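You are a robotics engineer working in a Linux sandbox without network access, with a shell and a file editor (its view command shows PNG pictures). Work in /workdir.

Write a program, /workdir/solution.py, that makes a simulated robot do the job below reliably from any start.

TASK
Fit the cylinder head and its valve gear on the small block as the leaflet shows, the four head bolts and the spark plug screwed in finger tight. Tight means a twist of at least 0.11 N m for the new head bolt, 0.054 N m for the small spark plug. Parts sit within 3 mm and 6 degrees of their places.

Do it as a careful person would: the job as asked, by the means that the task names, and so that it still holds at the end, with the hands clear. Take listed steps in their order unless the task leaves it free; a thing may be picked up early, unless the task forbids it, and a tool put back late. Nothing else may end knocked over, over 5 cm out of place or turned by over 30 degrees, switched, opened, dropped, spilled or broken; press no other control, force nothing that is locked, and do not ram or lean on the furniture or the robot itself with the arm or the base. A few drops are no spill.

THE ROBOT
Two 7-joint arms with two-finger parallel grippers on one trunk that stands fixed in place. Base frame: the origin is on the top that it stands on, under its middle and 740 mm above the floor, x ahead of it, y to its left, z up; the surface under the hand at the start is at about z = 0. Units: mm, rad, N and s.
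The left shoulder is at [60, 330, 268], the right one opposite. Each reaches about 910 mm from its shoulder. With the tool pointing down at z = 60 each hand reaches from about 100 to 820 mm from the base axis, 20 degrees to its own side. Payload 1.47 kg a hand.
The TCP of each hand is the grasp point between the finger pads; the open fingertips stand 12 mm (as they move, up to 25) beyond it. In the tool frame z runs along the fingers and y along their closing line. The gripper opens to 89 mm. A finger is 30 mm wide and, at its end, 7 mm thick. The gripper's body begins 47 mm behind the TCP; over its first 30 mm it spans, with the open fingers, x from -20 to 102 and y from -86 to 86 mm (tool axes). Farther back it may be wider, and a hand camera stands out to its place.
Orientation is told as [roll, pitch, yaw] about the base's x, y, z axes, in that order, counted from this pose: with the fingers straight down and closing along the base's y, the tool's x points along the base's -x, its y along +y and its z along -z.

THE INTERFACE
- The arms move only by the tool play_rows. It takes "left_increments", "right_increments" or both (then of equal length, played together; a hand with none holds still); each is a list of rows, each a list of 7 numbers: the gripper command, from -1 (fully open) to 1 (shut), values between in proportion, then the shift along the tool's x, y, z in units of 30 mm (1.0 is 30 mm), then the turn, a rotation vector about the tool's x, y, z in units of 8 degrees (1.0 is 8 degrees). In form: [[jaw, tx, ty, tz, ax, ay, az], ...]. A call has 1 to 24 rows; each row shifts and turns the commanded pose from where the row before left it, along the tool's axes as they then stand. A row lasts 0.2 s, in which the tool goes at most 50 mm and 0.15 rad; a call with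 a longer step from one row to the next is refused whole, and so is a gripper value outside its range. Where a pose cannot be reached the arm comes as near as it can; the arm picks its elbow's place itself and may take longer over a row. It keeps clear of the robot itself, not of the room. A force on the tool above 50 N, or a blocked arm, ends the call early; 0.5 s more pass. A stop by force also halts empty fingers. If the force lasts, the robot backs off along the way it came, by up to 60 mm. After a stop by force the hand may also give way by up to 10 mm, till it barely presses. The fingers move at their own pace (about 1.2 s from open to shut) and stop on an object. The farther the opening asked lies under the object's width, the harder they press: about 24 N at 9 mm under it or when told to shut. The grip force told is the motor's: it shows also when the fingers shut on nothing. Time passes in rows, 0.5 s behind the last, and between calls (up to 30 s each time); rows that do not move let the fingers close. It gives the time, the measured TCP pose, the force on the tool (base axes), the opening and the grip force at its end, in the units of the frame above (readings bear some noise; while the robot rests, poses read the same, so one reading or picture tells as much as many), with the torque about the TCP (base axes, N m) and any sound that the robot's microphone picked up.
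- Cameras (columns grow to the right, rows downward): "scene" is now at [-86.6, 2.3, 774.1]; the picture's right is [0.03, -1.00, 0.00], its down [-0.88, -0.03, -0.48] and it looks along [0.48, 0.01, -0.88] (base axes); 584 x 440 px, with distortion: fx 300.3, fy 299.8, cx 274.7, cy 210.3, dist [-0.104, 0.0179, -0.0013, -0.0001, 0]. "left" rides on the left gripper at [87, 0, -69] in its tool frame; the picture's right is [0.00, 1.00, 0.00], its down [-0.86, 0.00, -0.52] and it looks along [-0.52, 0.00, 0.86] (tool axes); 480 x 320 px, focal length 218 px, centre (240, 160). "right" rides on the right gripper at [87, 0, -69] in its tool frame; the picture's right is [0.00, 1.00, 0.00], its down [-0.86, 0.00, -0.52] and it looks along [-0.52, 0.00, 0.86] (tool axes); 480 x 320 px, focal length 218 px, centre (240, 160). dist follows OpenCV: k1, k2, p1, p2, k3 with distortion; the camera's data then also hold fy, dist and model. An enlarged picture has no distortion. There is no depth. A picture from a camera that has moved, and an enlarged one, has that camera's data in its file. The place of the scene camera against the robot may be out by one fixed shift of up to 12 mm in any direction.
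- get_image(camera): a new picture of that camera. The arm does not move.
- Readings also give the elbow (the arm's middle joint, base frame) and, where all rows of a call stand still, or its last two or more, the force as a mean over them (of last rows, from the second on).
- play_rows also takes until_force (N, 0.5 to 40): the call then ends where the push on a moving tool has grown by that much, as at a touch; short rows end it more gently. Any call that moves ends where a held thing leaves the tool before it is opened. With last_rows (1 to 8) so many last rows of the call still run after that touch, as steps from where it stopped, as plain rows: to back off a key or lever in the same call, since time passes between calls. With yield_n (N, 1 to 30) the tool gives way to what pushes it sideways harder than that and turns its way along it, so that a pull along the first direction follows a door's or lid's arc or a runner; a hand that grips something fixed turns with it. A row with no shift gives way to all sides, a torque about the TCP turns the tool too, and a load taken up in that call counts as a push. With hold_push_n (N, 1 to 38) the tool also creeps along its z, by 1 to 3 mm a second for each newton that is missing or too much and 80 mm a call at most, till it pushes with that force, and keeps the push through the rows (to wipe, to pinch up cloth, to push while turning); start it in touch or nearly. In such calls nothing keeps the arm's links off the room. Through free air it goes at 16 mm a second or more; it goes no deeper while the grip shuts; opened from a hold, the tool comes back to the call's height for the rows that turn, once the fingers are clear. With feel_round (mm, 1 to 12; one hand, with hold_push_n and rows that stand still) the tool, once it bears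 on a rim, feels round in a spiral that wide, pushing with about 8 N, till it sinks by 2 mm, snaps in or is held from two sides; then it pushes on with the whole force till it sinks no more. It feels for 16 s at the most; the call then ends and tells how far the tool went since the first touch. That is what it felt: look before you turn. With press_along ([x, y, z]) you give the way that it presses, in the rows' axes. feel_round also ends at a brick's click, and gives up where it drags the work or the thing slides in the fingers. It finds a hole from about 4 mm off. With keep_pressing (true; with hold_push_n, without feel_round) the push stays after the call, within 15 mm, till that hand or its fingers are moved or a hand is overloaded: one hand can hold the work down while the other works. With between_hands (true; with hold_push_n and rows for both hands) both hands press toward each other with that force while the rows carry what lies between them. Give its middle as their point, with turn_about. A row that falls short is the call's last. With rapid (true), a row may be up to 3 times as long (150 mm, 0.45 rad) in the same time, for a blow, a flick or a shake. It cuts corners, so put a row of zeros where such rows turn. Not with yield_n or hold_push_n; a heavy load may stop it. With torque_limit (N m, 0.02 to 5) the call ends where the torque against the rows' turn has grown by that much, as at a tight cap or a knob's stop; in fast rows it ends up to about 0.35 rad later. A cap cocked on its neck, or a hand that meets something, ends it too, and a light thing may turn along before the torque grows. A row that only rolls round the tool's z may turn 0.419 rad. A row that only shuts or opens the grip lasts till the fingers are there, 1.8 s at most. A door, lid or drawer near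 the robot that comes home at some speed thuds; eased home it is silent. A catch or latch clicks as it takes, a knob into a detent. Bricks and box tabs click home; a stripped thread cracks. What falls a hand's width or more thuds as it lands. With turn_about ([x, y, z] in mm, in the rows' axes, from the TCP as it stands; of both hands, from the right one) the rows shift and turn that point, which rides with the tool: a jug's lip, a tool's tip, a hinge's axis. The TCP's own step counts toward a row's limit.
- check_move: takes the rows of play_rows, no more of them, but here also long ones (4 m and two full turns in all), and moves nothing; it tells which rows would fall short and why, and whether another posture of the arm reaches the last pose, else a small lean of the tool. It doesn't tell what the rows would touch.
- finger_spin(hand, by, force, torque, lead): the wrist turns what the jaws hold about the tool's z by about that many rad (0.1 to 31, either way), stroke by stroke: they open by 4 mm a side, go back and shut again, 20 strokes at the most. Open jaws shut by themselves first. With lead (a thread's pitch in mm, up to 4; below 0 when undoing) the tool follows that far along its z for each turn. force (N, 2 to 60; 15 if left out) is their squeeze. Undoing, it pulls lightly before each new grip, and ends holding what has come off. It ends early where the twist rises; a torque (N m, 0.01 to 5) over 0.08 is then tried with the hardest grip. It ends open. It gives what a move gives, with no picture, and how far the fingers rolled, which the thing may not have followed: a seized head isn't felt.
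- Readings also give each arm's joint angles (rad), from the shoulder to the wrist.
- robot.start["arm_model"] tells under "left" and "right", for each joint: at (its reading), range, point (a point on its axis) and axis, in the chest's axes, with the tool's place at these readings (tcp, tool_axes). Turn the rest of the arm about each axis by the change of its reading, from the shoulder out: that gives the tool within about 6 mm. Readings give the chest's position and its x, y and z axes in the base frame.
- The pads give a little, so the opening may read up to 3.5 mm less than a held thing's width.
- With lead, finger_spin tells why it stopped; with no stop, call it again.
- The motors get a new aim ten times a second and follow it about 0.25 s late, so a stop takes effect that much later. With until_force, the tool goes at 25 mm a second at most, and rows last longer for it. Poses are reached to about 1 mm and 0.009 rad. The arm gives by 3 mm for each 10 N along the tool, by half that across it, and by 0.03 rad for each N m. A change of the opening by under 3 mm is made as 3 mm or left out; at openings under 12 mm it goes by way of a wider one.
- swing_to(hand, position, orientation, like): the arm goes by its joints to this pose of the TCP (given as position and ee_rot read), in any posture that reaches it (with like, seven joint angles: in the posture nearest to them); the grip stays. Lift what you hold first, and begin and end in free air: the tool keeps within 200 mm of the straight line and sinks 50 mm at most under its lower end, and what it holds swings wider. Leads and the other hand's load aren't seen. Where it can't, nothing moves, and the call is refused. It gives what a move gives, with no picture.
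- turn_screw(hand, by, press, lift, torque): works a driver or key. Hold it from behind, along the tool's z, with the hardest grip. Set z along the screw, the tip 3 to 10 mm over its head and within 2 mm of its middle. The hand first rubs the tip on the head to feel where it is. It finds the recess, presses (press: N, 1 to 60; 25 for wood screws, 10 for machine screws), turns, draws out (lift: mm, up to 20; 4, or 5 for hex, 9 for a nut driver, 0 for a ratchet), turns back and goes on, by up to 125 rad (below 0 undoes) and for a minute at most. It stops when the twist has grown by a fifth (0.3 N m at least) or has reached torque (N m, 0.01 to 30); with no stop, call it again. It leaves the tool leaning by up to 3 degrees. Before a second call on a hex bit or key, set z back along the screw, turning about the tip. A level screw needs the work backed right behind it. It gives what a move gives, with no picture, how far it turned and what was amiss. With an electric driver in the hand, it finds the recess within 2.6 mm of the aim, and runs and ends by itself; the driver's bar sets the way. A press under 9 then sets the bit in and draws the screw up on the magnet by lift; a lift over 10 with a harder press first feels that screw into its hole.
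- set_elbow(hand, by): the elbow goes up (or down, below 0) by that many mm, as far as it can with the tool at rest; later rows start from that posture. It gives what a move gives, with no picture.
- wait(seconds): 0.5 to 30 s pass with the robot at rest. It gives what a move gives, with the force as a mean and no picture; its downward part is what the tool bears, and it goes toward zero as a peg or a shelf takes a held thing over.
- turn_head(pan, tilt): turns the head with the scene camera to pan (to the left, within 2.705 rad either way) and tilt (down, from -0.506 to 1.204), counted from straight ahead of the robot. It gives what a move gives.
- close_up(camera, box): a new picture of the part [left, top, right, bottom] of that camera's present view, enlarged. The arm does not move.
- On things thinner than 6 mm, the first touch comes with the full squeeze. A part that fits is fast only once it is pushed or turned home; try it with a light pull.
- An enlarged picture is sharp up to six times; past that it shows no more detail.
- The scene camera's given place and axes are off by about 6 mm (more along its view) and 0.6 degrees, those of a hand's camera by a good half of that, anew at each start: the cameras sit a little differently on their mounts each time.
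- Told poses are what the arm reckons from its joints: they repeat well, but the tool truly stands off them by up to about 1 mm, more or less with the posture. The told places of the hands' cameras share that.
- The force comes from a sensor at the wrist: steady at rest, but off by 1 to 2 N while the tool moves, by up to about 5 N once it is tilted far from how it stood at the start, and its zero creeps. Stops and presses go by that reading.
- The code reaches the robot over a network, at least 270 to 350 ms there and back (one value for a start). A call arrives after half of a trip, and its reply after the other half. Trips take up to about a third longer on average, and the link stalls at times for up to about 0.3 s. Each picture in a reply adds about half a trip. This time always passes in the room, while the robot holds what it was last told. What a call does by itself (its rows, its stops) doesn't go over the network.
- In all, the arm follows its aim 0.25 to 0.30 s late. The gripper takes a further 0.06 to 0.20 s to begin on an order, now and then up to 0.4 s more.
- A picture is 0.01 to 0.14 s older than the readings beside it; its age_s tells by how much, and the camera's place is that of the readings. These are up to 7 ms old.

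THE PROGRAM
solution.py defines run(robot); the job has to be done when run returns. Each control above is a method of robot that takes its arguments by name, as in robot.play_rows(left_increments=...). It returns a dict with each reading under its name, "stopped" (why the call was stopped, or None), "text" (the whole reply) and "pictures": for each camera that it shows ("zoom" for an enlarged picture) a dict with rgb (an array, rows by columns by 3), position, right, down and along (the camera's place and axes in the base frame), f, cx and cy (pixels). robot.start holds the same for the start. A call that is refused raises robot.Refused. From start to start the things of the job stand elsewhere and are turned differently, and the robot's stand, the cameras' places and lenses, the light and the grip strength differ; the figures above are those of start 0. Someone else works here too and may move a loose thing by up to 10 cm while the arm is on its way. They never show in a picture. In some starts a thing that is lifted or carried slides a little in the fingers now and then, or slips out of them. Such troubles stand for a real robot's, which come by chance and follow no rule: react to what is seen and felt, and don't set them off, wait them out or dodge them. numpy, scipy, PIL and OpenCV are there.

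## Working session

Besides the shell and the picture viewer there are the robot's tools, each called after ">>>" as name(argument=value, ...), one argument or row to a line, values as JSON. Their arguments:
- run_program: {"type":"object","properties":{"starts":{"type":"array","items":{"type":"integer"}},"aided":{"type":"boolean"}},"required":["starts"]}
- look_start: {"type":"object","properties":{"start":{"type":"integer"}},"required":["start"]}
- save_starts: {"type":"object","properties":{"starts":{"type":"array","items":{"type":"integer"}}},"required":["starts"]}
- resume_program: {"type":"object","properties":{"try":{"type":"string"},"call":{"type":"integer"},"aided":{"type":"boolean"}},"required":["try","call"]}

Start 0 reads:
clock: 0.0
left_position: [317.7, 44.8, 374.4]
left_ee_rot: [0.0, 0.0, 0.0]
left_force: [0.0, 0.0, 0.0]
left_torque: [0.0, 0.0, 0.0]
left_grip_width: 88.7
left_grasp_force: 0.0
left_joint angles: [0.756, -0.307, 0.066, 1.934, 0.021, 1.515, -2.323]
left_elbow: [29.8, 354.1, 562.9]
right_position: [403.4, -227.0, 287.9]
right_ee_rot: [0.0, 0.0, -0.002]
right_force: [0.0, 0.0, 0.0]
right_torque: [0.0, 0.0, 0.0]
right_grip_width: 88.7
right_grasp_force: 0.1
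right_joint angles: [1.353, -0.661, -0.815, 2.241, -0.471, 1.41, -2.403]
right_elbow: [65.1, -486.0, 520.9]
chest position: [-0.1, -0.2, 267.9]
chest axes: [[1.0, -0.0002, 0.0], [0.0002, 1.0, 0.0], [0.0, 0.0, 1.0]]
head pan, tilt: [0.03, 1.073]
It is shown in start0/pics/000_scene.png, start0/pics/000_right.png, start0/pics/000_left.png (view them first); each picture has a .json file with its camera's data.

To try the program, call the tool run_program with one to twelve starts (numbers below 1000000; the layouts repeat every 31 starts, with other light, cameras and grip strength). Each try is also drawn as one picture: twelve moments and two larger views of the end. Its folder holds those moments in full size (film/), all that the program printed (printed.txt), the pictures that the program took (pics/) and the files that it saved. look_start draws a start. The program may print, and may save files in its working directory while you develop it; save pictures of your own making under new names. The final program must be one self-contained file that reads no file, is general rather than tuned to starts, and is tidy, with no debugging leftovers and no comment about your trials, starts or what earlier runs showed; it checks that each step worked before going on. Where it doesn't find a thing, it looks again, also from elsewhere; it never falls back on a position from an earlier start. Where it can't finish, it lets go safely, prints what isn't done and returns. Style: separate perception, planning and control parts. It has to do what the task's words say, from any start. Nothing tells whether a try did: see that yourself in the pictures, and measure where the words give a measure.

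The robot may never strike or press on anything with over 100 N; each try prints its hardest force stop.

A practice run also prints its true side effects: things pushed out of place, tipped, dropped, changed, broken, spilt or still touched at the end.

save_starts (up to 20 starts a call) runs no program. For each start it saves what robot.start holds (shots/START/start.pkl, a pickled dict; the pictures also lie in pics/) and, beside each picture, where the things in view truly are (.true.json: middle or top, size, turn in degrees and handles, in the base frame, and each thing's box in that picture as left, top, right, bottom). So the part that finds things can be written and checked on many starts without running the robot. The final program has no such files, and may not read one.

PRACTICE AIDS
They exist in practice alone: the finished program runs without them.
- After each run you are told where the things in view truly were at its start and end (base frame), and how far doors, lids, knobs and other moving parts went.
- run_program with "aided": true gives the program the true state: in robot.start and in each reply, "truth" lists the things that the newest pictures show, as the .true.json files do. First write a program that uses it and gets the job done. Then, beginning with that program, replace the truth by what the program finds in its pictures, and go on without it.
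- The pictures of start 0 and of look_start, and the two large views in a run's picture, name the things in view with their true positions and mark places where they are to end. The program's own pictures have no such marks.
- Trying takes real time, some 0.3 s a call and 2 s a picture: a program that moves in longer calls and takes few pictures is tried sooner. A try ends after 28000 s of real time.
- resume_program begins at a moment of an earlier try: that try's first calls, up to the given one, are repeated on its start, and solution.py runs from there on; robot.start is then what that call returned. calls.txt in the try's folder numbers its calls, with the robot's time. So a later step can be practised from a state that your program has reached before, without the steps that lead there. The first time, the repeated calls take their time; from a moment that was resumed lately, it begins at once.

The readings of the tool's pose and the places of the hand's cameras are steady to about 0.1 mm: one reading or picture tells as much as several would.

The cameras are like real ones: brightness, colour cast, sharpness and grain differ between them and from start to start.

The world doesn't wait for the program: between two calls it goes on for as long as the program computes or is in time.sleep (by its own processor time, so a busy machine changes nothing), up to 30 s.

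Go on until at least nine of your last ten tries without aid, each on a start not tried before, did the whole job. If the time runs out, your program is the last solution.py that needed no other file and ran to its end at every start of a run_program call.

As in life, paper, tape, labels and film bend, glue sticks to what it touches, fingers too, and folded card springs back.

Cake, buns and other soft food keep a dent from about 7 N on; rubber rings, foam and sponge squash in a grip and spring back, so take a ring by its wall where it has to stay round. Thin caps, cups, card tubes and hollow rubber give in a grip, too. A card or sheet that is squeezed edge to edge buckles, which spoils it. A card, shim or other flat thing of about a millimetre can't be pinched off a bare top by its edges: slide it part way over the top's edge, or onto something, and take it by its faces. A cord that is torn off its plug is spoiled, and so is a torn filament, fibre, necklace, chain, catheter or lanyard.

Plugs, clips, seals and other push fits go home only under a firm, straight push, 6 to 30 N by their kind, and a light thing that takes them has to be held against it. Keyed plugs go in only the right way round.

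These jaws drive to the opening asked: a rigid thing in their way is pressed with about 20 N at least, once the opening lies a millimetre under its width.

```bash
cd /workdir; ls -laR . | head -100; nproc; free -g; python3 -V
```

```text
.:
total 16
drwxr-xr-x  4 agent agent 4096 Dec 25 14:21 .
drwxr-xr-x 22 root  root  4096 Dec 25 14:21 ..
drwxr-xr-x  2 agent agent 4096 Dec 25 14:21 pics
drwxr-xr-x  3 agent agent 4096 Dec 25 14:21 start0

./pics:
total 8
drwxr-xr-x 2 agent agent 4096 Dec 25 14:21 .
drwxr-xr-x 4 agent agent 4096 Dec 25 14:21 ..

./start0:
total 12
drwxr-xr-x 3 agent agent 4096 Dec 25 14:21 .
drwxr-xr-x 4 agent agent 4096 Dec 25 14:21 ..
drwxr-xr-x 2 agent agent 4096 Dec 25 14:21 pics

./start0/pics:
total 872
drwxr-xr-x 2 agent agent   4096 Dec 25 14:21 .
drwxr-xr-x 3 agent agent   4096 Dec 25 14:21 ..
-rw-r--r-- 1 agent agent    192 Jan  1  1970 000_left.json
-rw-r--r-- 1 agent agent 249825 Jan  1  1970 000_left.png
-rw-r--r-- 1 agent agent    195 Jan  1  1970 000_right.json
-rw-r--r-- 1 agent agent 245487 Jan  1  1970 000_right.png
-rw-r--r-- 1 agent agent    271 Jan  1  1970 000_scene.json
-rw-r--r-- 1 agent agent 375482 Jan  1  1970 000_scene.png
2
               total        used        free      shared  buff/cache   available
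Mem:               3           0           3           0           0           3
Swap:              0           0           0
Python 3.13.15
```

View /workdir/start0/pics/000_scene.png

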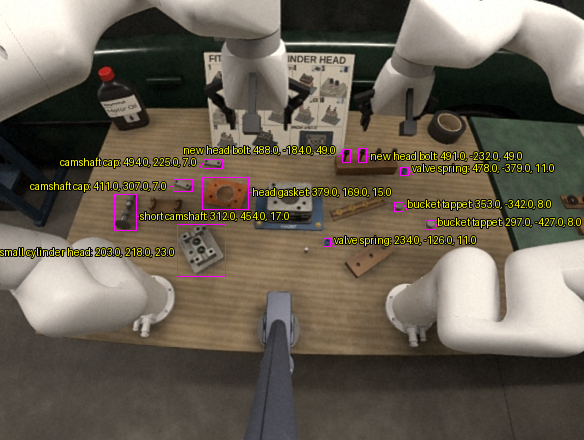

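View /workdir/start0/pics/000_right.png

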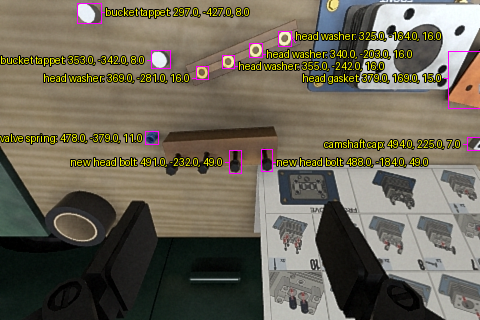

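View /workdir/start0/pics/000_left.png

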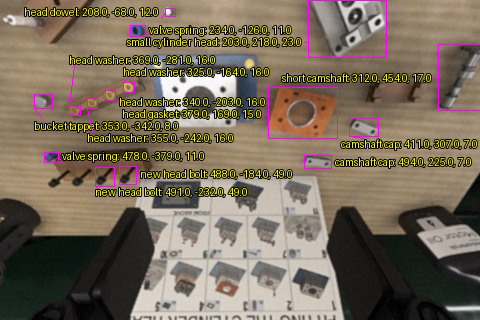

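>>> save_starts(
  starts=[0,1,2,3,4,5,6,7,8,9],
)

```text
shots/0: start.pkl, pics/000_scene.true.json, pics/000_right.true.json, pics/000_left.true.json
shots/1: start.pkl, pics/000_scene.true.json, pics/000_right.true.json, pics/000_left.true.json
shots/2: start.pkl, pics/000_scene.true.json, pics/000_right.true.json, pics/000_left.true.json
shots/3: start.pkl, pics/000_scene.true.json, pics/000_right.true.json, pics/000_left.true.json
shots/4: start.pkl, pics/000_scene.true.json, pics/000_right.true.json, pics/000_left.true.json
shots/5: start.pkl, pics/000_scene.true.json, pics/000_right.true.json, pics/000_left.true.json
shots/6: start.pkl, pics/000_scene.true.json, pics/000_right.true.json, pics/000_left.true.json
shots/7: start.pkl, pics/000_scene.true.json, pics/000_right.true.json, pics/000_left.true.json
shots/8: start.pkl, pics/000_scene.true.json, pics/000_right.true.json, pics/000_left.true.json
shots/9: start.pkl, pics/000_scene.true.json, pics/000_right.true.json, pics/000_left.true.json
```

```bash
cd /workdir; cat start0/pics/*.json; python3 -c "import cv2, scipy, numpy; print(cv2.__version__, scipy.__version__, numpy.__version__)"; pip list 2>/dev/null | head -50
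```

```text
{"position": [230.6, 44.3, 443.7], "right": [0.0013, 1.0, -0.0001], "down": [0.8562, -0.001, 0.5166], "along": [0.5166, -0.0008, -0.8562], "f": 218.1, "cx": 240.0, "cy": 160.0, "age_s": 0.036}{"position": [316.7, -226.7, 357.3], "right": [0.0026, 1.0, -0.0007], "down": [0.8558, -0.0019, 0.5172], "along": [0.5172, -0.0019, -0.8558], "f": 218.1, "cx": 240.0, "cy": 160.0, "age_s": 0.033}{"position": [-86.6, 2.3, 774.1], "right": [0.0301, -0.9995, 0.0], "down": [-0.8783, -0.0265, -0.4773], "along": [0.4771, 0.0144, -0.8787], "f": 300.3, "cx": 274.7, "cy": 210.3, "fy": 299.8, "dist": [-0.104, 0.0179, -0.0013, -0.0001, 0], "model": "radial", "age_s": 0.03}4.12.0 1.16.1 2.3.5
```

```bash
cd /workdir; ls shots/0 shots/0/pics; cat shots/0/pics/000_scene.true.json; echo; python3 -c "
import pickle
d=pickle.load(open('shots/0/start.pkl','rb'))
for k,v in d.items():
    if k!='pictures': print(k, ':', v)
print({k:{a:(b if a!='rgb' else b.shape) for a,b in v.items()} for k,v in d['pictures'].items()})
"
```

```text
shots/0:
pics
start.pkl

shots/0/pics:
000_left.json
000_left.png
000_left.true.json
000_right.json
000_right.png
000_right.true.json
000_scene.json
000_scene.png
000_scene.true.json
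{"time_s": 0.0, "things": [{"name": "head dowel", "centre": [208.0, -68.0, 12.0], "size": [10.0, 10.0, 24.0], "yaw": 165.0, "tilt": 0, "foot_top_z": [0.0, 24.0]}, {"name": "head gasket", "centre": [379.0, 169.0, 15.0], "size": [118.0, 88.0, 2.0], "yaw": -101.0, "tilt": 0, "foot_top_z": [14.0, 16.0], "box": [202, 177, 248, 209]}, {"name": "small cylinder head", "centre": [203.0, 218.0, 23.0], "size": [118.0, 88.0, 46.0], "yaw": -145.0, "tilt": 0, "foot_top_z": [0.0, 46.0], "box": [177, 224, 225, 276]}, {"name": "valve spring", "centre": [478.0, -379.0, 11.0], "size": [17.0, 17.0, 22.0], "yaw": -134.0, "tilt": 0, "foot_top_z": [0.0, 22.0], "box": [400, 167, 408, 175]}, {"name": "bucket tappet", "centre": [297.0, -427.0, 8.0], "size": [22.0, 22.0, 16.0], "yaw": 126.0, "tilt": 0, "foot_top_z": [0.0, 17.0], "box": [425, 220, 435, 229]}, {"name": "valve spring", "centre": [234.0, -126.0, 11.0], "size": [17.0, 17.0, 22.0], "yaw": -9.0, "tilt": 0, "foot_top_z": [0.0, 22.0], "box": [323, 238, 330, 246]}, {"name": "bucket tappet", "centre": [353.0, -342.0, 8.0], "size": [22.0, 22.0, 16.0], "yaw": -39.0, "tilt": 0, "foot_top_z": [0.0, 17.0], "box": [394, 202, 403, 211]}, {"name": "short camshaft", "centre": [312.0, 454.0, 17.0], "size": [110.0, 46.0, 46.0], "yaw": 2.0, "tilt": 10, "foot_top_z": [-15.0, 49.0], "box": [114, 194, 136, 230]}, {"name": "camshaft cap", "centre": [494.0, 225.0, 7.0], "size": [18.0, 56.0, 14.0], "yaw": -9.0, "tilt": 0, "foot_top_z": [0.0, 14.0], "box": [203, 159, 222, 168]}, {"name": "camshaft cap", "centre": [411.0, 307.0, 7.0], "size": [18.0, 56.0, 14.0], "yaw": -21.0, "tilt": 0, "foot_top_z": [0.0, 14.0], "box": [173, 179, 192, 191]}, {"name": "head washer", "centre": [325.0, -164.0, 16.0], "size": [18.0, 18.0, 3.0], "yaw": -69.0, "tilt": 0, "foot_top_z":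 [14.0, 17.0]}, {"name": "head washer", "centre": [340.0, -203.0, 16.0], "size": [18.0, 18.0, 3.0], "yaw": -69.0, "tilt": 0, "foot_top_z": [14.0, 17.0]}, {"name": "head washer", "centre": [355.0, -242.0, 16.0], "size": [18.0, 18.0, 3.0], "yaw": -69.0, "tilt": 0, "foot_top_z": [14.0, 17.0]}, {"name": "head washer", "centre": [369.0, -281.0, 16.0], "size": [18.0, 18.0, 3.0], "yaw": -69.0, "tilt": 0, "foot_top_z": [14.0, 17.0]}, {"name": "new head bolt", "centre": [488.0, -184.0, 49.0], "size": [18.0, 18.0, 85.0], "yaw": -86.0, "tilt": 0, "foot_top_z": [6.0, 91.0], "box": [342, 149, 350, 162]}, {"name": "new head bolt", "centre": [491.0, -232.0, 49.0], "size": [18.0, 18.0, 85.0], "yaw": -69.0, "tilt": 0, "foot_top_z": [6.0, 91.0], "box": [358, 148, 366, 162]}]}
stopped : None
text : clock: 0.0
left_position: [317.7, 44.8, 374.4]
left_ee_rot: [0.0, 0.0, 0.0]
left_force: [0.0, 0.0, 0.0]
left_torque: [0.0, 0.0, 0.0]
left_grip_width: 88.7
left_grasp_force: 0.0
left_joint angles: [0.756, -0.307, 0.066, 1.934, 0.021, 1.515, -2.323]
left_elbow: [29.8, 354.1, 562.9]
right_position: [403.4, -227.0, 287.9]
right_ee_rot: [0.0, 0.0, -0.002]
right_force: [0.0, 0.0, 0.0]
right_torque: [0.0, 0.0, 0.0]
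right_grip_width: 88.7
right_grasp_force: 0.1
right_joint angles: [1.353, -0.661, -0.815, 2.241, -0.471, 1.41, -2.403]
right_elbow: [65.1, -486.0, 520.9]
chest position: [-0.1, -0.2, 267.9]
chest axes: [[1.0, -0.0002, 0.0], [0.0002, 1.0, 0.0], [0.0, 0.0, 1.0]]
head pan, tilt: [0.03, 1.073]
clock : 0.0
left_position : [317.7, 44.8, 374.4]
left_ee_rot : [0.0, 0.0, 0.0]
left_force : [0.0, 0.0, 0.0]
left_torque : [0.0, 0.0, 0.0]
left_grip_width : 88.7
left_grasp_force : 0.0
left_joint angles : [0.756, -0.307, 0.066, 1.934, 0.021, 1.515, -2.323]
left_elbow : [29.8, 354.1, 562.9]
right_position : [403.4, -227.0, 287.9]
right_ee_rot : [0.0, 0.0, -0.002]
right_force : [0.0, 0.0, 0.0]
right_torque : [0.0, 0.0, 0.0]
right_grip_width : 88.7
right_grasp_force : 0.1
right_joint angles : [1.353, -0.661, -0.815, 2.241, -0.471, 1.41, -2.403]
right_elbow : [65.1, -486.0, 520.9]
chest position : [-0.1, -0.2, 267.9]
chest axes : [[1.0, -0.0002, 0.0], [0.0002, 1.0, 0.0], [0.0, 0.0, 1.0]]
head pan, tilt : [0.03, 1.073]
arm_model : {'left': {'at': [0.7552, -0.30648, 0.06632, 1.93313, 0.02007, 1.51425, -2.32391], 'range': [[-3.05433, 3.05433], [-2.02458, 2.05949], [-3.05433, 3.05433], [-0.05236, 3.15905], [-3.05433, 3.05433], [-1.65806, 3.10669], [-3.05433, 3.05433]], 'point': [[60.0, 330.0, 0.0], [60.0, 330.0, 0.0], [-4.4, 390.6, 279.4], [29.6, 353.8, 295.2], [265.5, 100.2, 353.2], [265.5, 100.2, 353.2], [317.5, 44.8, 256.2]], 'axis': [[0.0, 0.0, -1.0], [0.6855, 0.7281, 0.0], [0.2197, -0.2068, -0.9534], [0.7299, 0.6833, 0.02], [-0.6831, 0.7281, 0.0564], [0.7293, 0.6842, -0.0001], [0.0, 0.0001, 1.0]], 'slides': [False, False, False, False, False, False, False], 'tcp': [317.5, 44.7, 106.4], 'tool_axes': [[-1.0, -0.0004, 0.0], [-0.0004, 1.0, -0.0001], [0.0, -0.0001, -1.0]]}, 'right': {'at': [1.35333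, -0.66096, -0.81594, 2.2403, -0.47124, 1.41005, -2.40419], 'range': [[-3.05433, 3.05433], [-2.02458, 2.05949], [-3.05433, 3.05433], [-0.05236, 3.15905], [-3.05433, 3.05433], [-1.65806, 3.10669], [-3.05433, 3.05433]], 'point': [[60.0, -330.0, 0.0], [60.0, -330.0, 0.0], [21.2, -505.6, 231.3], [64.6, -486.2, 253.4], [346.9, -277.7, 266.8], [346.9, -277.7, 266.8], [403.3, -226.7, 169.8]], 'axis': [[0.0, 0.0, 1.0], [-0.9764, 0.2158, 0.0], [-0.1325, -0.5995, 0.7894], [-0.545, 0.7093, 0.4471], [0.7314, 0.6629, -0.1601], [-0.6717, 0.7408, -0.0011], [0.0008, -0.0009, -1.0]], 'slides': [False, False, False, False, False, False, False], 'tcp': [403.4, -226.9, 20.0], 'tool_axes': [[-1.0, 0.0009, -0.0008], [0.0009, 1.0, -0.0009], [0.0008, -0.0009, -1.0]]}}
{'scene': {'position': array([-86.6,   2.3, 774.1]), 'right': array([ 0.0301, -0.9995,  0.    ]), 'down': array([-0.8783, -0.0265, -0.4773]), 'along': array([ 0.4771,  0.0144, -0.8787]), 'f': 300.3, 'cx': 274.7, 'cy': 210.3, 'fy': 299.8, 'dist': array([-1.04e-01,  1.79e-02, -1.30e-03, -1.00e-04,  0.00e+00]), 'model': 'radial', 'age_s': 0.03, 'rgb': (440, 584, 3)}, 'right': {'position': array([ 316.7, -226.7,  357.3]), 'right': array([ 2.6e-03,  1.0e+00, -7.0e-04]), 'down': array([ 0.8558, -0.0019,  0.5172]), 'along': array([ 0.5172, -0.0019, -0.8558]), 'f': 218.1, 'cx': 240.0, 'cy': 160.0, 'age_s': 0.033, 'rgb': (320, 480, 3)}, 'left': {'position': array([230.6,  44.3, 443.7]), 'right': array([ 1.3e-03,  1.0e+00, -1.0e-04]), 'down': array([ 0.8562, -0.001 ,  0.5166]), 'along': array([ 5.166e-01, -8.000e-04, -8.562e-01]), 'f': 218.1, 'cx': 240.0, 'cy': 160.0, 'age_s': 0.036, 'rgb': (320, 480, 3)}}
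```

```bash
cd /workdir; python3 -c "
import cv2, numpy as np
ims=[cv2.imread(f'shots/{i}/pics/000_scene.png') for i in range(1,10)]
rows=[np.hstack(ims[i*3:i*3+3]) for i in range(3)]
cv2.imwrite('pics/m.png',np.vstack(rows))
import json
for i in range(10):
    seen={}
    for c in ['scene','left','right']:
        for t in json.load(open(f'shots/{i}/pics/000_{c}.true.json'))['things']:
            seen[(t['name'],tuple(t['centre']))]=t
    print('---',i)
    for k,t in sorted(seen.items()): print(t['name'],t['centre'],t['size'],t['yaw'],t['tilt'],t['foot_top_z'],{a:b for a,b in t.items() if a not in ('name','centre','size','yaw','tilt','foot_top_z','box')})
" | head -120
```

```text
--- 0
bucket tappet [297.0, -427.0, 8.0] [22.0, 22.0, 16.0] 126.0 0 [0.0, 17.0] {}
bucket tappet [353.0, -342.0, 8.0] [22.0, 22.0, 16.0] -39.0 0 [0.0, 17.0] {}
camshaft cap [411.0, 307.0, 7.0] [18.0, 56.0, 14.0] -21.0 0 [0.0, 14.0] {}
camshaft cap [494.0, 225.0, 7.0] [18.0, 56.0, 14.0] -9.0 0 [0.0, 14.0] {}
head dowel [208.0, -68.0, 12.0] [10.0, 10.0, 24.0] 165.0 0 [0.0, 24.0] {}
head gasket [379.0, 169.0, 15.0] [118.0, 88.0, 2.0] -101.0 0 [14.0, 16.0] {}
head washer [325.0, -164.0, 16.0] [18.0, 18.0, 3.0] -69.0 0 [14.0, 17.0] {}
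head washer [340.0, -203.0, 16.0] [18.0, 18.0, 3.0] -69.0 0 [14.0, 17.0] {}
head washer [355.0, -242.0, 16.0] [18.0, 18.0, 3.0] -69.0 0 [14.0, 17.0] {}
head washer [369.0, -281.0, 16.0] [18.0, 18.0, 3.0] -69.0 0 [14.0, 17.0] {}
new head bolt [488.0, -184.0, 49.0] [18.0, 18.0, 85.0] -86.0 0 [6.0, 91.0] {}
new head bolt [491.0, -232.0, 49.0] [18.0, 18.0, 85.0] -69.0 0 [6.0, 91.0] {}
short camshaft [312.0, 454.0, 17.0] [110.0, 46.0, 46.0] 2.0 10 [-15.0, 49.0] {}
small cylinder head [203.0, 218.0, 23.0] [118.0, 88.0, 46.0] -145.0 0 [0.0, 46.0] {}
valve spring [234.0, -126.0, 11.0] [17.0, 17.0, 22.0] -9.0 0 [0.0, 22.0] {}
valve spring [478.0, -379.0, 11.0] [17.0, 17.0, 22.0] -134.0 0 [0.0, 22.0] {}
--- 1
bucket tappet [132.0, -46.0, 8.0] [22.0, 22.0, 16.0] 179.0 0 [0.0, 17.0] {}
bucket tappet [436.0, -94.0, 8.0] [22.0, 22.0, 16.0] -25.0 0 [0.0, 17.0] {}
camshaft cap [445.0, 260.0, 7.0] [18.0, 56.0, 14.0] 51.0 0 [0.0, 14.0] {}
camshaft cap [481.0, 344.0, 7.0] [18.0, 56.0, 14.0] 42.0 0 [0.0, 14.0] {}
head dowel [360.0, -341.0, 12.0] [10.0, 10.0, 24.0] 115.0 0 [0.0, 24.0] {}
head dowel [368.0, -456.0, 12.0] [10.0, 10.0, 24.0] -173.0 0 [0.0, 24.0] {}
head gasket [326.0, 199.0, 15.0] [118.0, 88.0, 2.0] -79.0 0 [14.0, 16.0] {}
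head washer [425.0, -308.0, 16.0] [18.0, 18.0, 3.0] -90.0 0 [14.0, 17.0] {}
head washer [425.0, -266.0, 16.0] [18.0, 18.0, 3.0] -90.0 0 [14.0, 17.0] {}
head washer [425.0, -224.0, 16.0] [18.0, 18.0, 3.0] -90.0 0 [14.0, 17.0] {}
head washer [425.0, -182.0, 16.0] [18.0, 18.0, 3.0] -90.0 0 [14.0, 17.0] {}
new head bolt [488.0, -203.0, 49.0] [18.0, 18.0, 85.0] -87.0 0 [6.0, 91.0] {}
short camshaft [204.0, 395.0, 17.0] [110.0, 46.0, 46.0] 32.0 165 [-17.0, 51.0] {}
small cylinder head [166.0, 111.0, 23.0] [118.0, 88.0, 46.0] -112.0 0 [0.0, 46.0] {}
valve spring [81.0, -217.0, 11.0] [17.0, 17.0, 22.0] 144.0 0 [0.0, 22.0] {}
valve spring [416.0, 115.0, 11.0] [17.0, 17.0, 22.0] 63.0 0 [0.0, 22.0] {}
--- 2
bucket tappet [216.0, 151.0, 8.0] [22.0, 22.0, 16.0] 69.0 0 [0.0, 17.0] {}
bucket tappet [406.0, -170.0, 8.0] [22.0, 22.0, 16.0] 49.0 0 [0.0, 17.0] {}
camshaft cap [465.0, 642.0, 7.0] [18.0, 56.0, 14.0] -37.0 0 [0.0, 14.0] {}
camshaft cap [552.0, 491.0, 7.0] [18.0, 56.0, 14.0] 44.0 0 [0.0, 14.0] {}
head dowel [379.0, -101.0, 12.0] [10.0, 10.0, 24.0] 125.0 0 [0.0, 24.0] {}
head dowel [428.0, 192.0, 12.0] [10.0, 10.0, 24.0] -41.0 0 [0.0, 24.0] {}
head gasket [411.0, 388.0, 15.0] [118.0, 88.0, 2.0] -72.0 0 [14.0, 16.0] {}
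head washer [394.0, -14.0, 16.0] [18.0, 18.0, 3.0] -102.0 0 [14.0, 17.0] {}
head washer [403.0, 27.0, 16.0] [18.0, 18.0, 3.0] -102.0 0 [14.0, 17.0] {}
head washer [412.0, 68.0, 16.0] [18.0, 18.0, 3.0] -102.0 0 [14.0, 17.0] {}
head washer [421.0, 109.0, 16.0] [18.0, 18.0, 3.0] -102.0 0 [14.0, 17.0] {}
new head bolt [486.0, -11.0, 49.0] [18.0, 18.0, 85.0] -73.0 0 [6.0, 91.0] {}
new head bolt [486.0, 37.0, 49.0] [18.0, 18.0, 85.0] -90.0 0 [6.0, 91.0] {}
small cylinder head [226.0, 356.0, 23.0] [118.0, 88.0, 46.0] -20.0 0 [0.0, 46.0] {}
valve spring [191.0, -48.0, 11.0] [17.0, 17.0, 22.0] -168.0 0 [0.0, 22.0] {}
valve spring [606.0, -74.0, 11.0] [17.0, 17.0, 22.0] 20.0 0 [0.0, 22.0] {}
--- 3
bucket tappet [317.0, -146.0, 8.0] [22.0, 22.0, 16.0] 89.0 0 [0.0, 17.0] {}
bucket tappet [349.0, -274.0, 8.0] [22.0, 22.0, 16.0] -98.0 0 [0.0, 17.0] {}
camshaft cap [269.0, 300.0, 7.0] [18.0, 56.0, 14.0] -107.0 0 [0.0, 14.0] {}
camshaft cap [530.0, 394.0, 7.0] [18.0, 56.0, 14.0] -74.0 0 [0.0, 14.0] {}
head dowel [356.0, -309.0, 12.0] [10.0, 10.0, 24.0] 169.0 0 [0.0, 24.0] {}
head dowel [467.0, -6.0, 12.0] [10.0, 10.0, 24.0] 152.0 0 [0.0, 24.0] {}
head gasket [394.0, 242.0, 15.0] [118.0, 88.0, 2.0] -108.0 0 [14.0, 16.0] {}
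head washer [410.0, -264.0, 16.0] [18.0, 18.0, 3.0] -92.0 0 [14.0, 17.0] {}
head washer [411.0, -222.0, 16.0] [18.0, 18.0, 3.0] -92.0 0 [14.0, 17.0] {}
head washer [412.0, -180.0, 16.0] [18.0, 18.0, 3.0] -92.0 0 [14.0, 17.0] {}
head washer [414.0, -138.0, 16.0] [18.0, 18.0, 3.0] -92.0 0 [14.0, 17.0] {}
new head bolt [499.0, -84.0, 49.0] [18.0, 18.0, 85.0] -92.0 0 [6.0, 91.0] {}
short camshaft [231.0, 465.0, 17.0] [110.0, 46.0, 46.0] -79.0 167 [-16.0, 50.0] {}
small cylinder head [172.0, -38.0, 23.0] [118.0, 88.0, 46.0] 6.0 0 [0.0, 46.0] {}
valve spring [198.0, 79.0, 11.0] [17.0, 17.0, 22.0] -143.0 0 [0.0, 22.0] {}
valve spring [441.0, 86.0, 11.0] [17.0, 17.0, 22.0] 122.0 0 [0.0, 22.0] {}
--- 4
bucket tappet [260.0, -471.0, 8.0] [22.0, 22.0, 16.0] -28.0 0 [0.0, 17.0] {}
bucket tappet [377.0, -456.0, 8.0] [22.0, 22.0, 16.0] 45.0 0 [0.0, 17.0] {}
camshaft cap [432.0, 249.0, 7.0] [18.0, 56.0, 14.0] 84.0 0 [0.0, 14.0] {}
camshaft cap [481.0, 303.0, 7.0] [18.0, 56.0, 14.0] -138.0 0 [0.0, 14.0] {}
head dowel [294.0, 92.0, 12.0] [10.0, 10.0, 24.0] -120.0 0 [0.0, 24.0] {}
head gasket [395.0, 138.0, 15.0] [118.0, 88.0, 2.0] -93.0 0 [14.0, 16.0] {}
head washer [300.0, -346.0, 16.0] [18.0, 18.0, 3.0] -93.0 0 [14.0, 17.0] {}
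head washer [303.0, -304.0, 16.0] [18.0, 18.0, 3.0] -93.0 0 [14.0, 17.0] {}
head washer [305.0, -262.0, 16.0] [18.0, 18.0, 3.0] -93.0 0 [14.0, 17.0] {}
head washer [308.0, -220.0, 16.0] [18.0, 18.0, 3.0] -93.0 0 [14.0, 17.0] {}
new head bolt [450.0, -271.0, 49.0] [18.0, 18.0, 85.0] -73.0 0 [6.0, 91.0] {}
new head bolt [450.0, -223.0, 49.0] [18.0, 18.0, 85.0] -90.0 0 [6.0, 91.0] {}
short camshaft [100.0, 184.0, 17.0] [110.0, 46.0, 46.0] 168.0 164 [-18.0, 52.0] {}
small cylinder head [195.0, 92.0, 23.0] [118.0, 88.0, 46.0] -95.0 0 [0.0, 46.0] {}
valve spring [389.0, -8.0, 11.0] [17.0, 17.0, 22.0] 43.0 0 [0.0, 22.0] {}
valve spring [430.0, -14.0, 11.0] [17.0, 17.0, 22.0] -111.0 0 [0.0, 22.0] {}
--- 5
bucket tappet [214.0, 104.0, 8.0] [22.0, 22.0, 16.0] -177.0 0 [0.0, 17.0] {}
bucket tappet [385.0, 194.0, 8.0] [22.0, 22.0, 16.0] -165.0 0 [0.0, 17.0] {}
camshaft cap [335.0, 673.0, 7.0] [18.0, 56.0, 14.0] -97.0 0 [0.0, 14.0] {}
camshaft cap [457.0, 539.0, 7.0] [18.0, 56.0, 14.0] -68.0 0 [0.0, 14.0] {}
head dowel [38.0, 211.0, 12.0] [10.0, 10.0, 24.0] -158.0 0 [0.0, 24.0] {}
head dowel [192.0, -191.0, 12.0] [10.0, 10.0, 24.0] 87.0 0 [0.0, 24.0] {}
head gasket [362.0, 432.0, 15.0] [118.0, 88.0, 2.0] -95.0 0 [14.0, 16.0] {}
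head washer [299.0, 59.0, 16.0] [18.0, 18.0, 3.0] -83.0 0 [14.0, 17.0] {}
head washer [304.0, 17.0, 16.0] [18.0, 18.0, 3.0] -83.0 0 [14.0, 17.0] {}
head washer [309.0, -24.0, 16.0] [18.0, 18.0, 3.0] -83.0 0 [14.0, 17.0] {}
head washer [314.0, -66.0, 16.0] [18.0, 18.0, 3.0] -83.0 0 [14.0, 17.0] {}
new head bolt [385.0, 86.0, 49.0] [18.0, 18.0, 85.0] -88.0 0 [6.0, 91.0] {}
new head bolt [387.0, 38.0, 49.0] [18.0, 18.0, 85.0] -71.0 0 [6.0, 91.0] {}
new head bolt [388.0, -10.0, 49.0] [18.0, 18.0, 85.0] -54.0 0 [6.0, 91.0] {}
valve spring [308.0, 192.0, 11.0] [17.0, 17.0, 22.0] 84.0 0 [0.0, 22.0] {}
valve spring [316.0, 252.0, 11.0] [17.0, 17.0, 22.0] -70.0 0 [0.0, 22.0] {}
--- 6
bucket tappet [202.0, 113.0, 8.0] [22.0, 22.0, 16.0] 86.0 0 [0.0, 17.0] {}
bucket tappet [427.0, 40.0, 8.0] [22.0, 22.0, 16.0] 135.0 0 [0.0, 17.0] {}
camshaft cap [281.0, 637.0, 7.0] [18.0, 56.0, 14.0] 134.0 0 [0.0, 14.0] {}
head dowel [392.0, 115.0, 12.0] [10.0, 10.0, 24.0] 169.0 0 [0.0, 24.0] {}
head gasket [377.0, 334.0, 15.0] [118.0, 88.0, 2.0] -93.0 0 [14.0, 16.0] {}
head washer [368.0, -127.0, 16.0] [18.0, 18.0, 3.0] -92.0 0 [14.0, 17.0] {}
head washer [370.0, -86.0, 16.0] [18.0, 18.0, 3.0] -92.0 0 [14.0, 17.0] {}
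head washer [372.0, -44.0, 16.0] [18.0, 18.0, 3.0] -92.0 0 [14.0, 17.0] {}
head washer [374.0, -2.0, 16.0] [18.0, 18.0, 3.0] -92.0 0 [14.0, 17.0] {}
new head bolt [440.0, -64.0, 49.0] [18.0, 18.0, 85.0] -88.0 0 [6.0, 91.0] {}
new head bolt [442.0, -112.0, 49.0] [18.0, 18.0, 85.0] -71.0 0 [6.0, 91.0] {}
new head bolt [444.0, -160.0, 49.0] [18.0, 18.0, 85.0] -54.0 0 [6.0, 91.0] {}
short camshaft [342.0, 473.0, 26.0] [110.0, 46.0, 46.0] -110.0 5 [1.0, 51.0] {}
small cylinder head [198.0, 362.0, 23.0] [118.0, 88.0, 46.0] -2.0 0 [0.0, 46.0] {}
valve spring [261.0, 274.0, 11.0] [17.0, 17.0, 22.0] -149.0 0 [0.0, 22.0] {}
valve spring [325.0, -198.0, 11.0] [17.0, 17.0, 22.0] -87.0 0 [0.0, 22.0] {}
--- 7
```

View /workdir/pics/m.png

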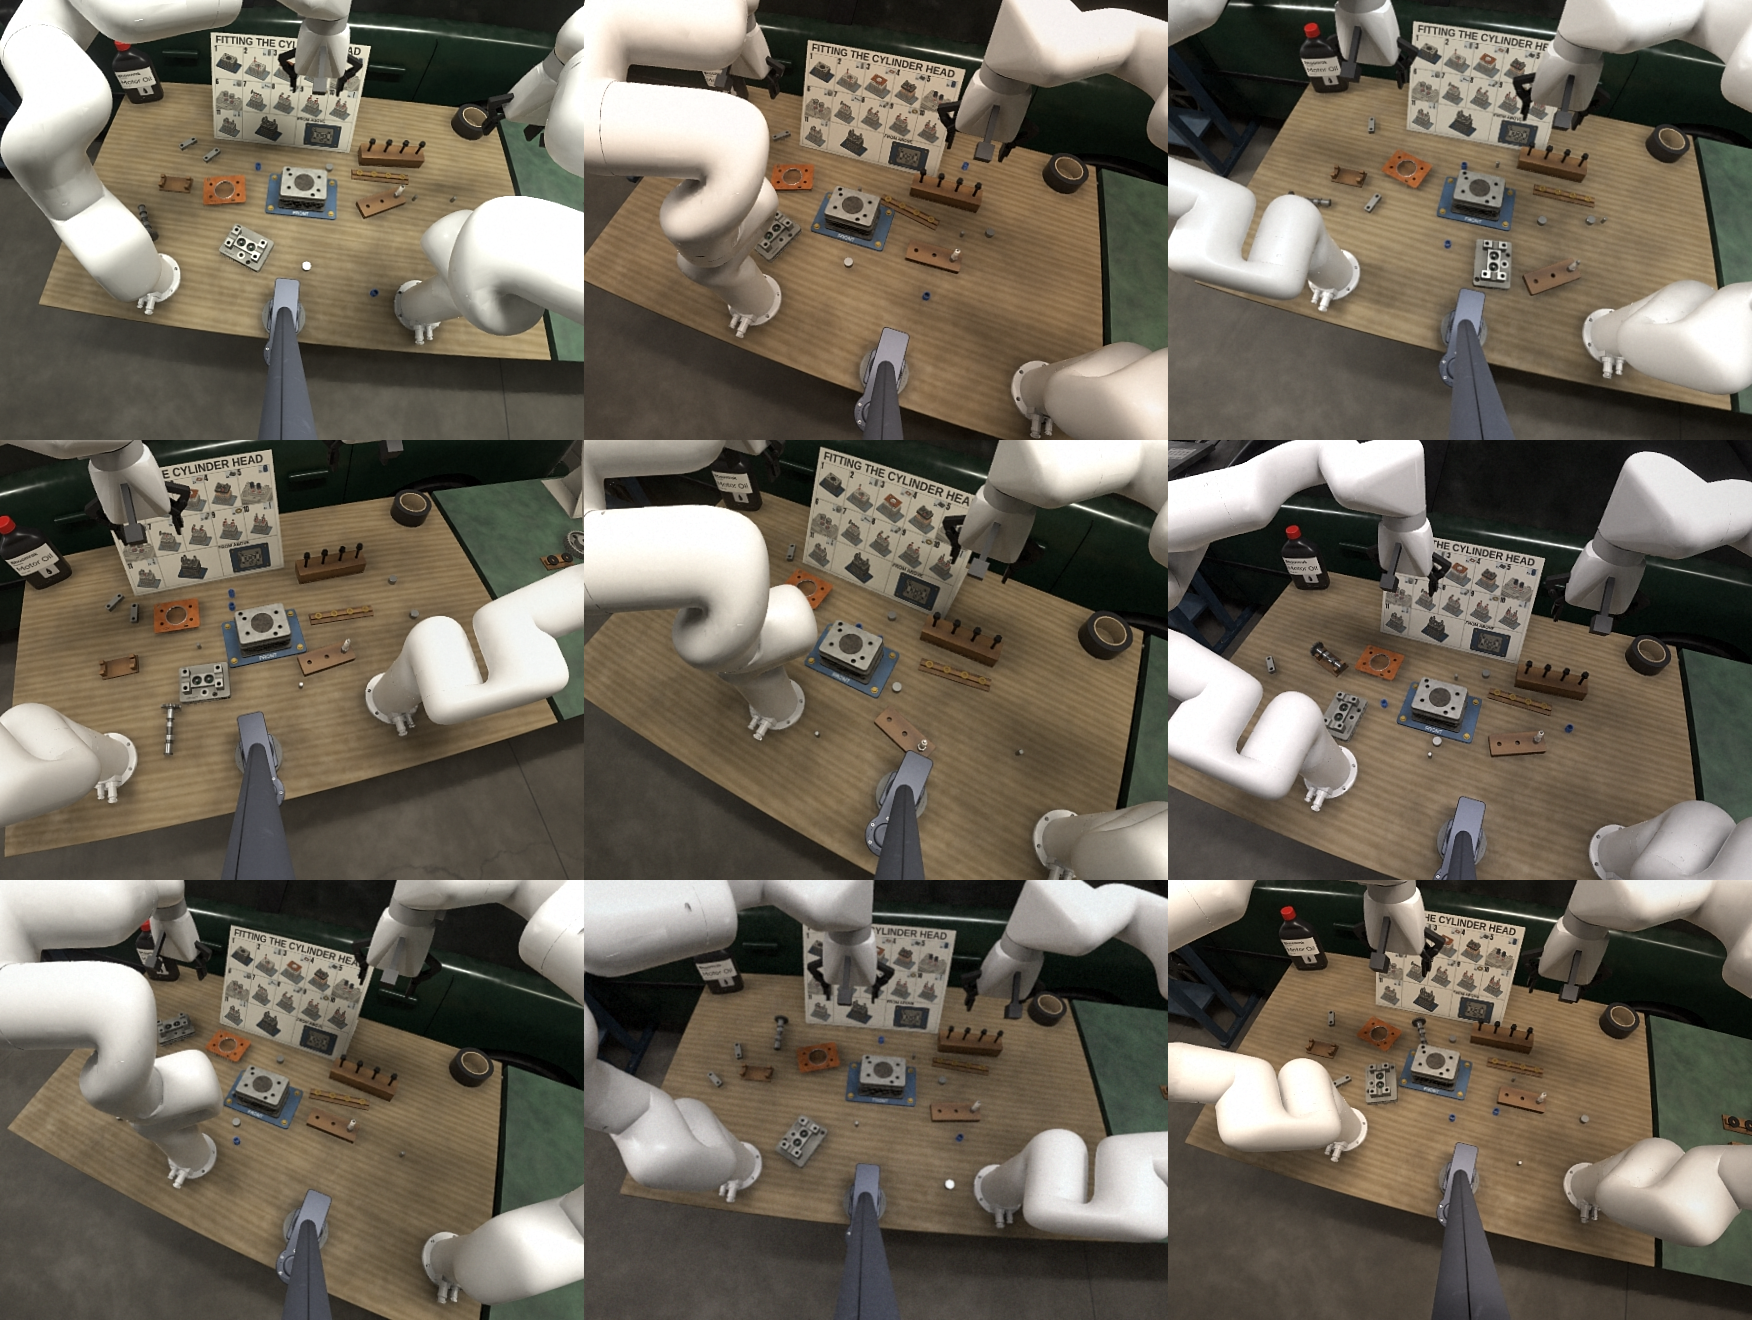

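```bash
mkdir -p /workdir/dev; cd /workdir; cat > solution.py <<'EOF'
import numpy as np, json
def run(robot):
    r = robot.start
    print([a for a in dir(robot) if not a.startswith('_')])
    print(json.dumps(r.get('truth'))[:6000])
    # leaflet box in start 2: x 222..382, y 38..172
    for box in ([210,30,400,180],[220,50,300,110],[270,55,350,115],[310,60,390,120],[215,85,295,145],[260,90,340,150],[300,95,380,155],[215,110,295,170],[290,120,370,180],[220,170,330,255]):
        z = robot.close_up(camera='scene', box=box)
        print(z['text'])
        print({k:(v if k!='rgb' else v.shape) for k,v in z['pictures']['zoom'].items()})
EOF
```

```text
(no output)
```

>>> run_program(
  starts=[2],
  aided=true,
)

```text
start 2: the program ran to its end; ended at 4 s after 10 calls; force stops 0; side effects: none; picture: runs/002_start2/film.png
truly, at the start (base frame, mm): head dowel middle [428.0, 192.0, 12.0], turned -41.0 degrees; head dowel middle [379.0, -101.0, 12.0], turned 125.0 degrees; head gasket middle [411.0, 388.0, 15.0], turned -72.0 degrees; small cylinder head middle [226.0, 356.0, 23.0], turned -20.0 degrees; valve spring middle [606.0, -74.0, 11.0], turned 20.0 degrees; bucket tappet middle [216.0, 151.0, 8.0], turned 69.0 degrees; valve spring middle [191.0, -48.0, 11.0], turned -168.0 degrees; bucket tappet middle [406.0, -170.0, 8.0], turned 49.0 degrees; camshaft cap middle [465.0, 642.0, 7.0], turned -37.0 degrees; camshaft cap middle [552.0, 491.0, 7.0], turned 44.0 degrees; head washer middle [421.0, 109.0, 16.0], turned -102.0 degrees; head washer middle [412.0, 68.0, 16.0], turned -102.0 degrees; head washer middle [403.0, 27.0, 16.0], turned -102.0 degrees; head washer middle [394.0, -14.0, 16.0], turned -102.0 degrees;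 new head bolt middle [486.0, 37.0, 49.0], turned -90.0 degrees; new head bolt middle [486.0, -11.0, 49.0], turned -73.0 degrees
truly, at the end (base frame, mm): head dowel middle [428.0, 192.0, 12.0], turned -41.0 degrees; head dowel middle [379.0, -101.0, 12.0], turned 125.0 degrees; head gasket middle [411.0, 388.0, 15.0], turned -72.0 degrees; small cylinder head middle [226.0, 356.0, 23.0], turned -20.0 degrees; valve spring middle [606.0, -74.0, 11.0], turned 20.0 degrees; bucket tappet middle [216.0, 151.0, 8.0], turned 69.0 degrees; valve spring middle [191.0, -48.0, 11.0], turned -168.0 degrees; bucket tappet middle [406.0, -170.0, 8.0], turned 49.0 degrees; camshaft cap middle [465.0, 642.0, 7.0], turned -37.0 degrees; camshaft cap middle [552.0, 491.0, 7.0], turned 44.0 degrees; head washer middle [421.0, 109.0, 16.0], turned -102.0 degrees; head washer middle [412.0, 68.0, 16.0], turned -102.0 degrees; head washer middle [403.0, 27.0, 16.0], turned -102.0 degrees; head washer middle [394.0, -14.0, 16.0], turned -102.0 degrees; new head bolt middle [486.0, 37.0, 49.0], turned -90.0 degrees; new head bolt middle [486.0, -11.0, 49.0], turned -73.0 degrees
 0.1613, -0.8531]), 'f': 2380.0, 'cx': 397.6, 'cy': 1151.9, 'age_s': 0.039, 'rgb': (443, 584, 3)}
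6.98 times; it has an f, cx and cy of its own
{'position': array([-86.2,  24. , 778.1]), 'right': array([ 0.3091, -0.951 ,  0.    ]), 'down': array([-0.8113, -0.2637, -0.5218]), 'along': array([ 0.4962,  0.1613, -0.8531]), 'f': 2372.6, 'cx': 38.6, 'cy': 1114.2, 'age_s': 0.025, 'rgb': (443, 584, 3)}
6.91 times; it has an f, cx and cy of its own
{'position': array([-86.2,  24. , 778.1]), 'right': array([ 0.3091, -0.951 ,  0.    ]), 'down': array([-0.8113, -0.2637, -0.5218]), 'along': array([ 0.4962,  0.1613, -0.8531]), 'f': 2347.2, 'cx': -242.0, 'cy': 1072.4, 'age_s': 0.044, 'rgb': (443, 584, 3)}
7.16 times; it has an f, cx and cy of its own
{'position': array([-86.2,  24. , 778.1]), 'right': array([ 0.3091, -0.951 ,  0.    ]), 'down': array([-0.8113, -0.2637, -0.5218]), 'along': array([ 0.4962,  0.1613, -0.8531]), 'f': 2432.7, 'cx': 435.4, 'cy': 912.9, 'age_s': 0.04, 'rgb': (443, 584, 3)}
7.16 times; it has an f, cx and cy of its own
{'position': array([-86.2,  24. , 778.1]), 'right': array([ 0.3091, -0.951 ,  0.    ]), 'down': array([-0.8113, -0.2637, -0.5218]), 'along': array([ 0.4962,  0.1613, -0.8531]), 'f': 2432.7, 'cx': 107.7, 'cy': 876.4, 'age_s': 0.025, 'rgb': (443, 584, 3)}
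7.10 times; it has an f, cx and cy of its own
{'position': array([-86.2,  24. , 778.1]), 'right': array([ 0.3091, -0.951 ,  0.    ]), 'down': array([-0.8113, -0.2637, -0.5218]), 'along': array([ 0.4962,  0.1613, -0.8531]), 'f': 2413.6, 'cx': -180.2, 'cy': 837.5, 'age_s': 0.044, 'rgb': (443, 584, 3)}
7.22 times; it has an f, cx and cy of its own
{'position': array([-86.2,  24. , 778.1]), 'right': array([ 0.3091, -0.951 ,  0.    ]), 'down': array([-0.8113, -0.2637, -0.5218]), 'along': array([ 0.4962,  0.1613, -0.8531]), 'f': 2453.9, 'cx': 436.0, 'cy': 733.8, 'age_s': 0.03, 'rgb': (443, 584, 3)}
7.17 times; it has an f, cx and cy of its own
{'position': array([-86.2,  24. , 778.1]), 'right': array([ 0.3091, -0.951 ,  0.    ]), 'down': array([-0.8113, -0.2637, -0.5218]), 'along': array([ 0.4962,  0.1613, -0.8531]), 'f': 2436.2, 'cx': -109.8, 'cy': 659.1, 'age_s': 0.039, 'rgb': (443, 584, 3)}
5.18 times; it has an f, cx and cy of its own
{'position': array([-86.2,  24. , 778.1]), 'right': array([ 0.3091, -0.951 ,  0.    ]), 'down': array([-0.8113, -0.2637, -0.5218]), 'along': array([ 0.4962,  0.1613, -0.8531]), 'f': 1760.4, 'cx': 290.4, 'cy': 209.6, 'age_s': 0.025, 'rgb': (443, 584, 3)}
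```

```bash
cd /workdir; ls -R runs/002_start2; head -c 1500 runs/002_start2/printed.txt; cat runs/002_start2/calls.txt; python3 -c "
import cv2,numpy as np,glob
f=sorted(glob.glob('runs/002_start2/pics/*zoom*.png'));print(f)
ims=[cv2.resize(cv2.imread(a),(584,443)) for a in f[1:10]]
cv2.imwrite('pics/m.png',np.vstack([np.hstack(ims[i*3:i*3+3]) for i in range(3)]))
"
```

```text
runs/002_start2:
calls.txt
film
film.png
pics
printed.txt
solution.py

runs/002_start2/film:
00_0s.png
01_0s.png
02_0s.png
03_0s.png
04_0s.png
05_0s.png
06_4s.png
07_4s.png
08_4s.png
09_4s.png
10_4s.png
11_4s.png

runs/002_start2/pics:
000_left.json
000_left.png
000_right.json
000_right.png
000_scene.json
000_scene.png
001_zoom.json
001_zoom.png
002_zoom.json
002_zoom.png
003_zoom.json
003_zoom.png
004_zoom.json
004_zoom.png
005_zoom.json
005_zoom.png
006_zoom.json
006_zoom.png
007_zoom.json
007_zoom.png
008_zoom.json
008_zoom.png
009_zoom.json
009_zoom.png
010_zoom.json
010_zoom.png
['Refused', 'start']
[{"name": "head dowel", "centre": [428.0, 192.0, 12.0], "size": [10.0, 10.0, 24.0], "yaw": -41.0, "tilt": 0, "foot_top_z": [0.0, 24.0]}, {"name": "head dowel", "centre": [379.0, -101.0, 12.0], "size": [10.0, 10.0, 24.0], "yaw": 125.0, "tilt": 0, "foot_top_z": [0.0, 24.0]}, {"name": "head gasket", "centre": [411.0, 388.0, 15.0], "size": [118.0, 88.0, 2.0], "yaw": -72.0, "tilt": 0, "foot_top_z": [14.0, 16.0]}, {"name": "small cylinder head", "centre": [226.0, 356.0, 23.0], "size": [118.0, 88.0, 46.0], "yaw": -20.0, "tilt": 0, "foot_top_z": [0.0, 46.0]}, {"name": "valve spring", "centre": [606.0, -74.0, 11.0], "size": [17.0, 17.0, 22.0], "yaw": 20.0, "tilt": 0, "foot_top_z": [0.0, 22.0]}, {"name": "bucket tappet", "centre": [216.0, 151.0, 8.0], "size": [22.0, 22.0, 16.0], "yaw": 69.0, "tilt": 0, "foot_top_z":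 [0.0, 17.0]}, {"name": "valve spring", "centre": [191.0, -48.0, 11.0], "size": [17.0, 17.0, 22.0], "yaw": -168.0, "tilt": 0, "foot_top_z": [0.0, 22.0]}, {"name": "bucket tappet", "centre": [406.0, -170.0, 8.0], "size": [22.0, 22.0, 16.0], "yaw": 49.0, "tilt": 0, "foot_top_z": [0.0, 17.0]}, {"name": "camshaft cap", "centre": [465.0, 642.0, 7.0], "size": [18.0, 56.0, 14.0], "yaw": -37.0, "tilt": 0, "foot_top_z": [0.0, 14.0]}, {"name": "camshaft cap", "centre": [552.0, 491.0, 7.0], "size": [18.0, 56.0, 14.0], "yaw": 44.0, "tilt": 0, "foot_top_z": [0.0, 14.0]}, {"name": "head washer", "centre": [421.0, 109.0, 16.0], "size": [18.0, 18.0, 3.0], "yaw": -102.0,1 0.2 s close_up
2 0.6 s close_up
3 1.0 s close_up
4 1.4 s close_up
5 1.9 s close_up
6 2.3 s close_up
7 2.7 s close_up
8 3.1 s close_up
9 3.5 s close_up
10 4.0 s close_up
['runs/002_start2/pics/001_zoom.png', 'runs/002_start2/pics/002_zoom.png', 'runs/002_start2/pics/003_zoom.png', 'runs/002_start2/pics/004_zoom.png', 'runs/002_start2/pics/005_zoom.png', 'runs/002_start2/pics/006_zoom.png', 'runs/002_start2/pics/007_zoom.png', 'runs/002_start2/pics/008_zoom.png', 'runs/002_start2/pics/009_zoom.png', 'runs/002_start2/pics/010_zoom.png']
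```

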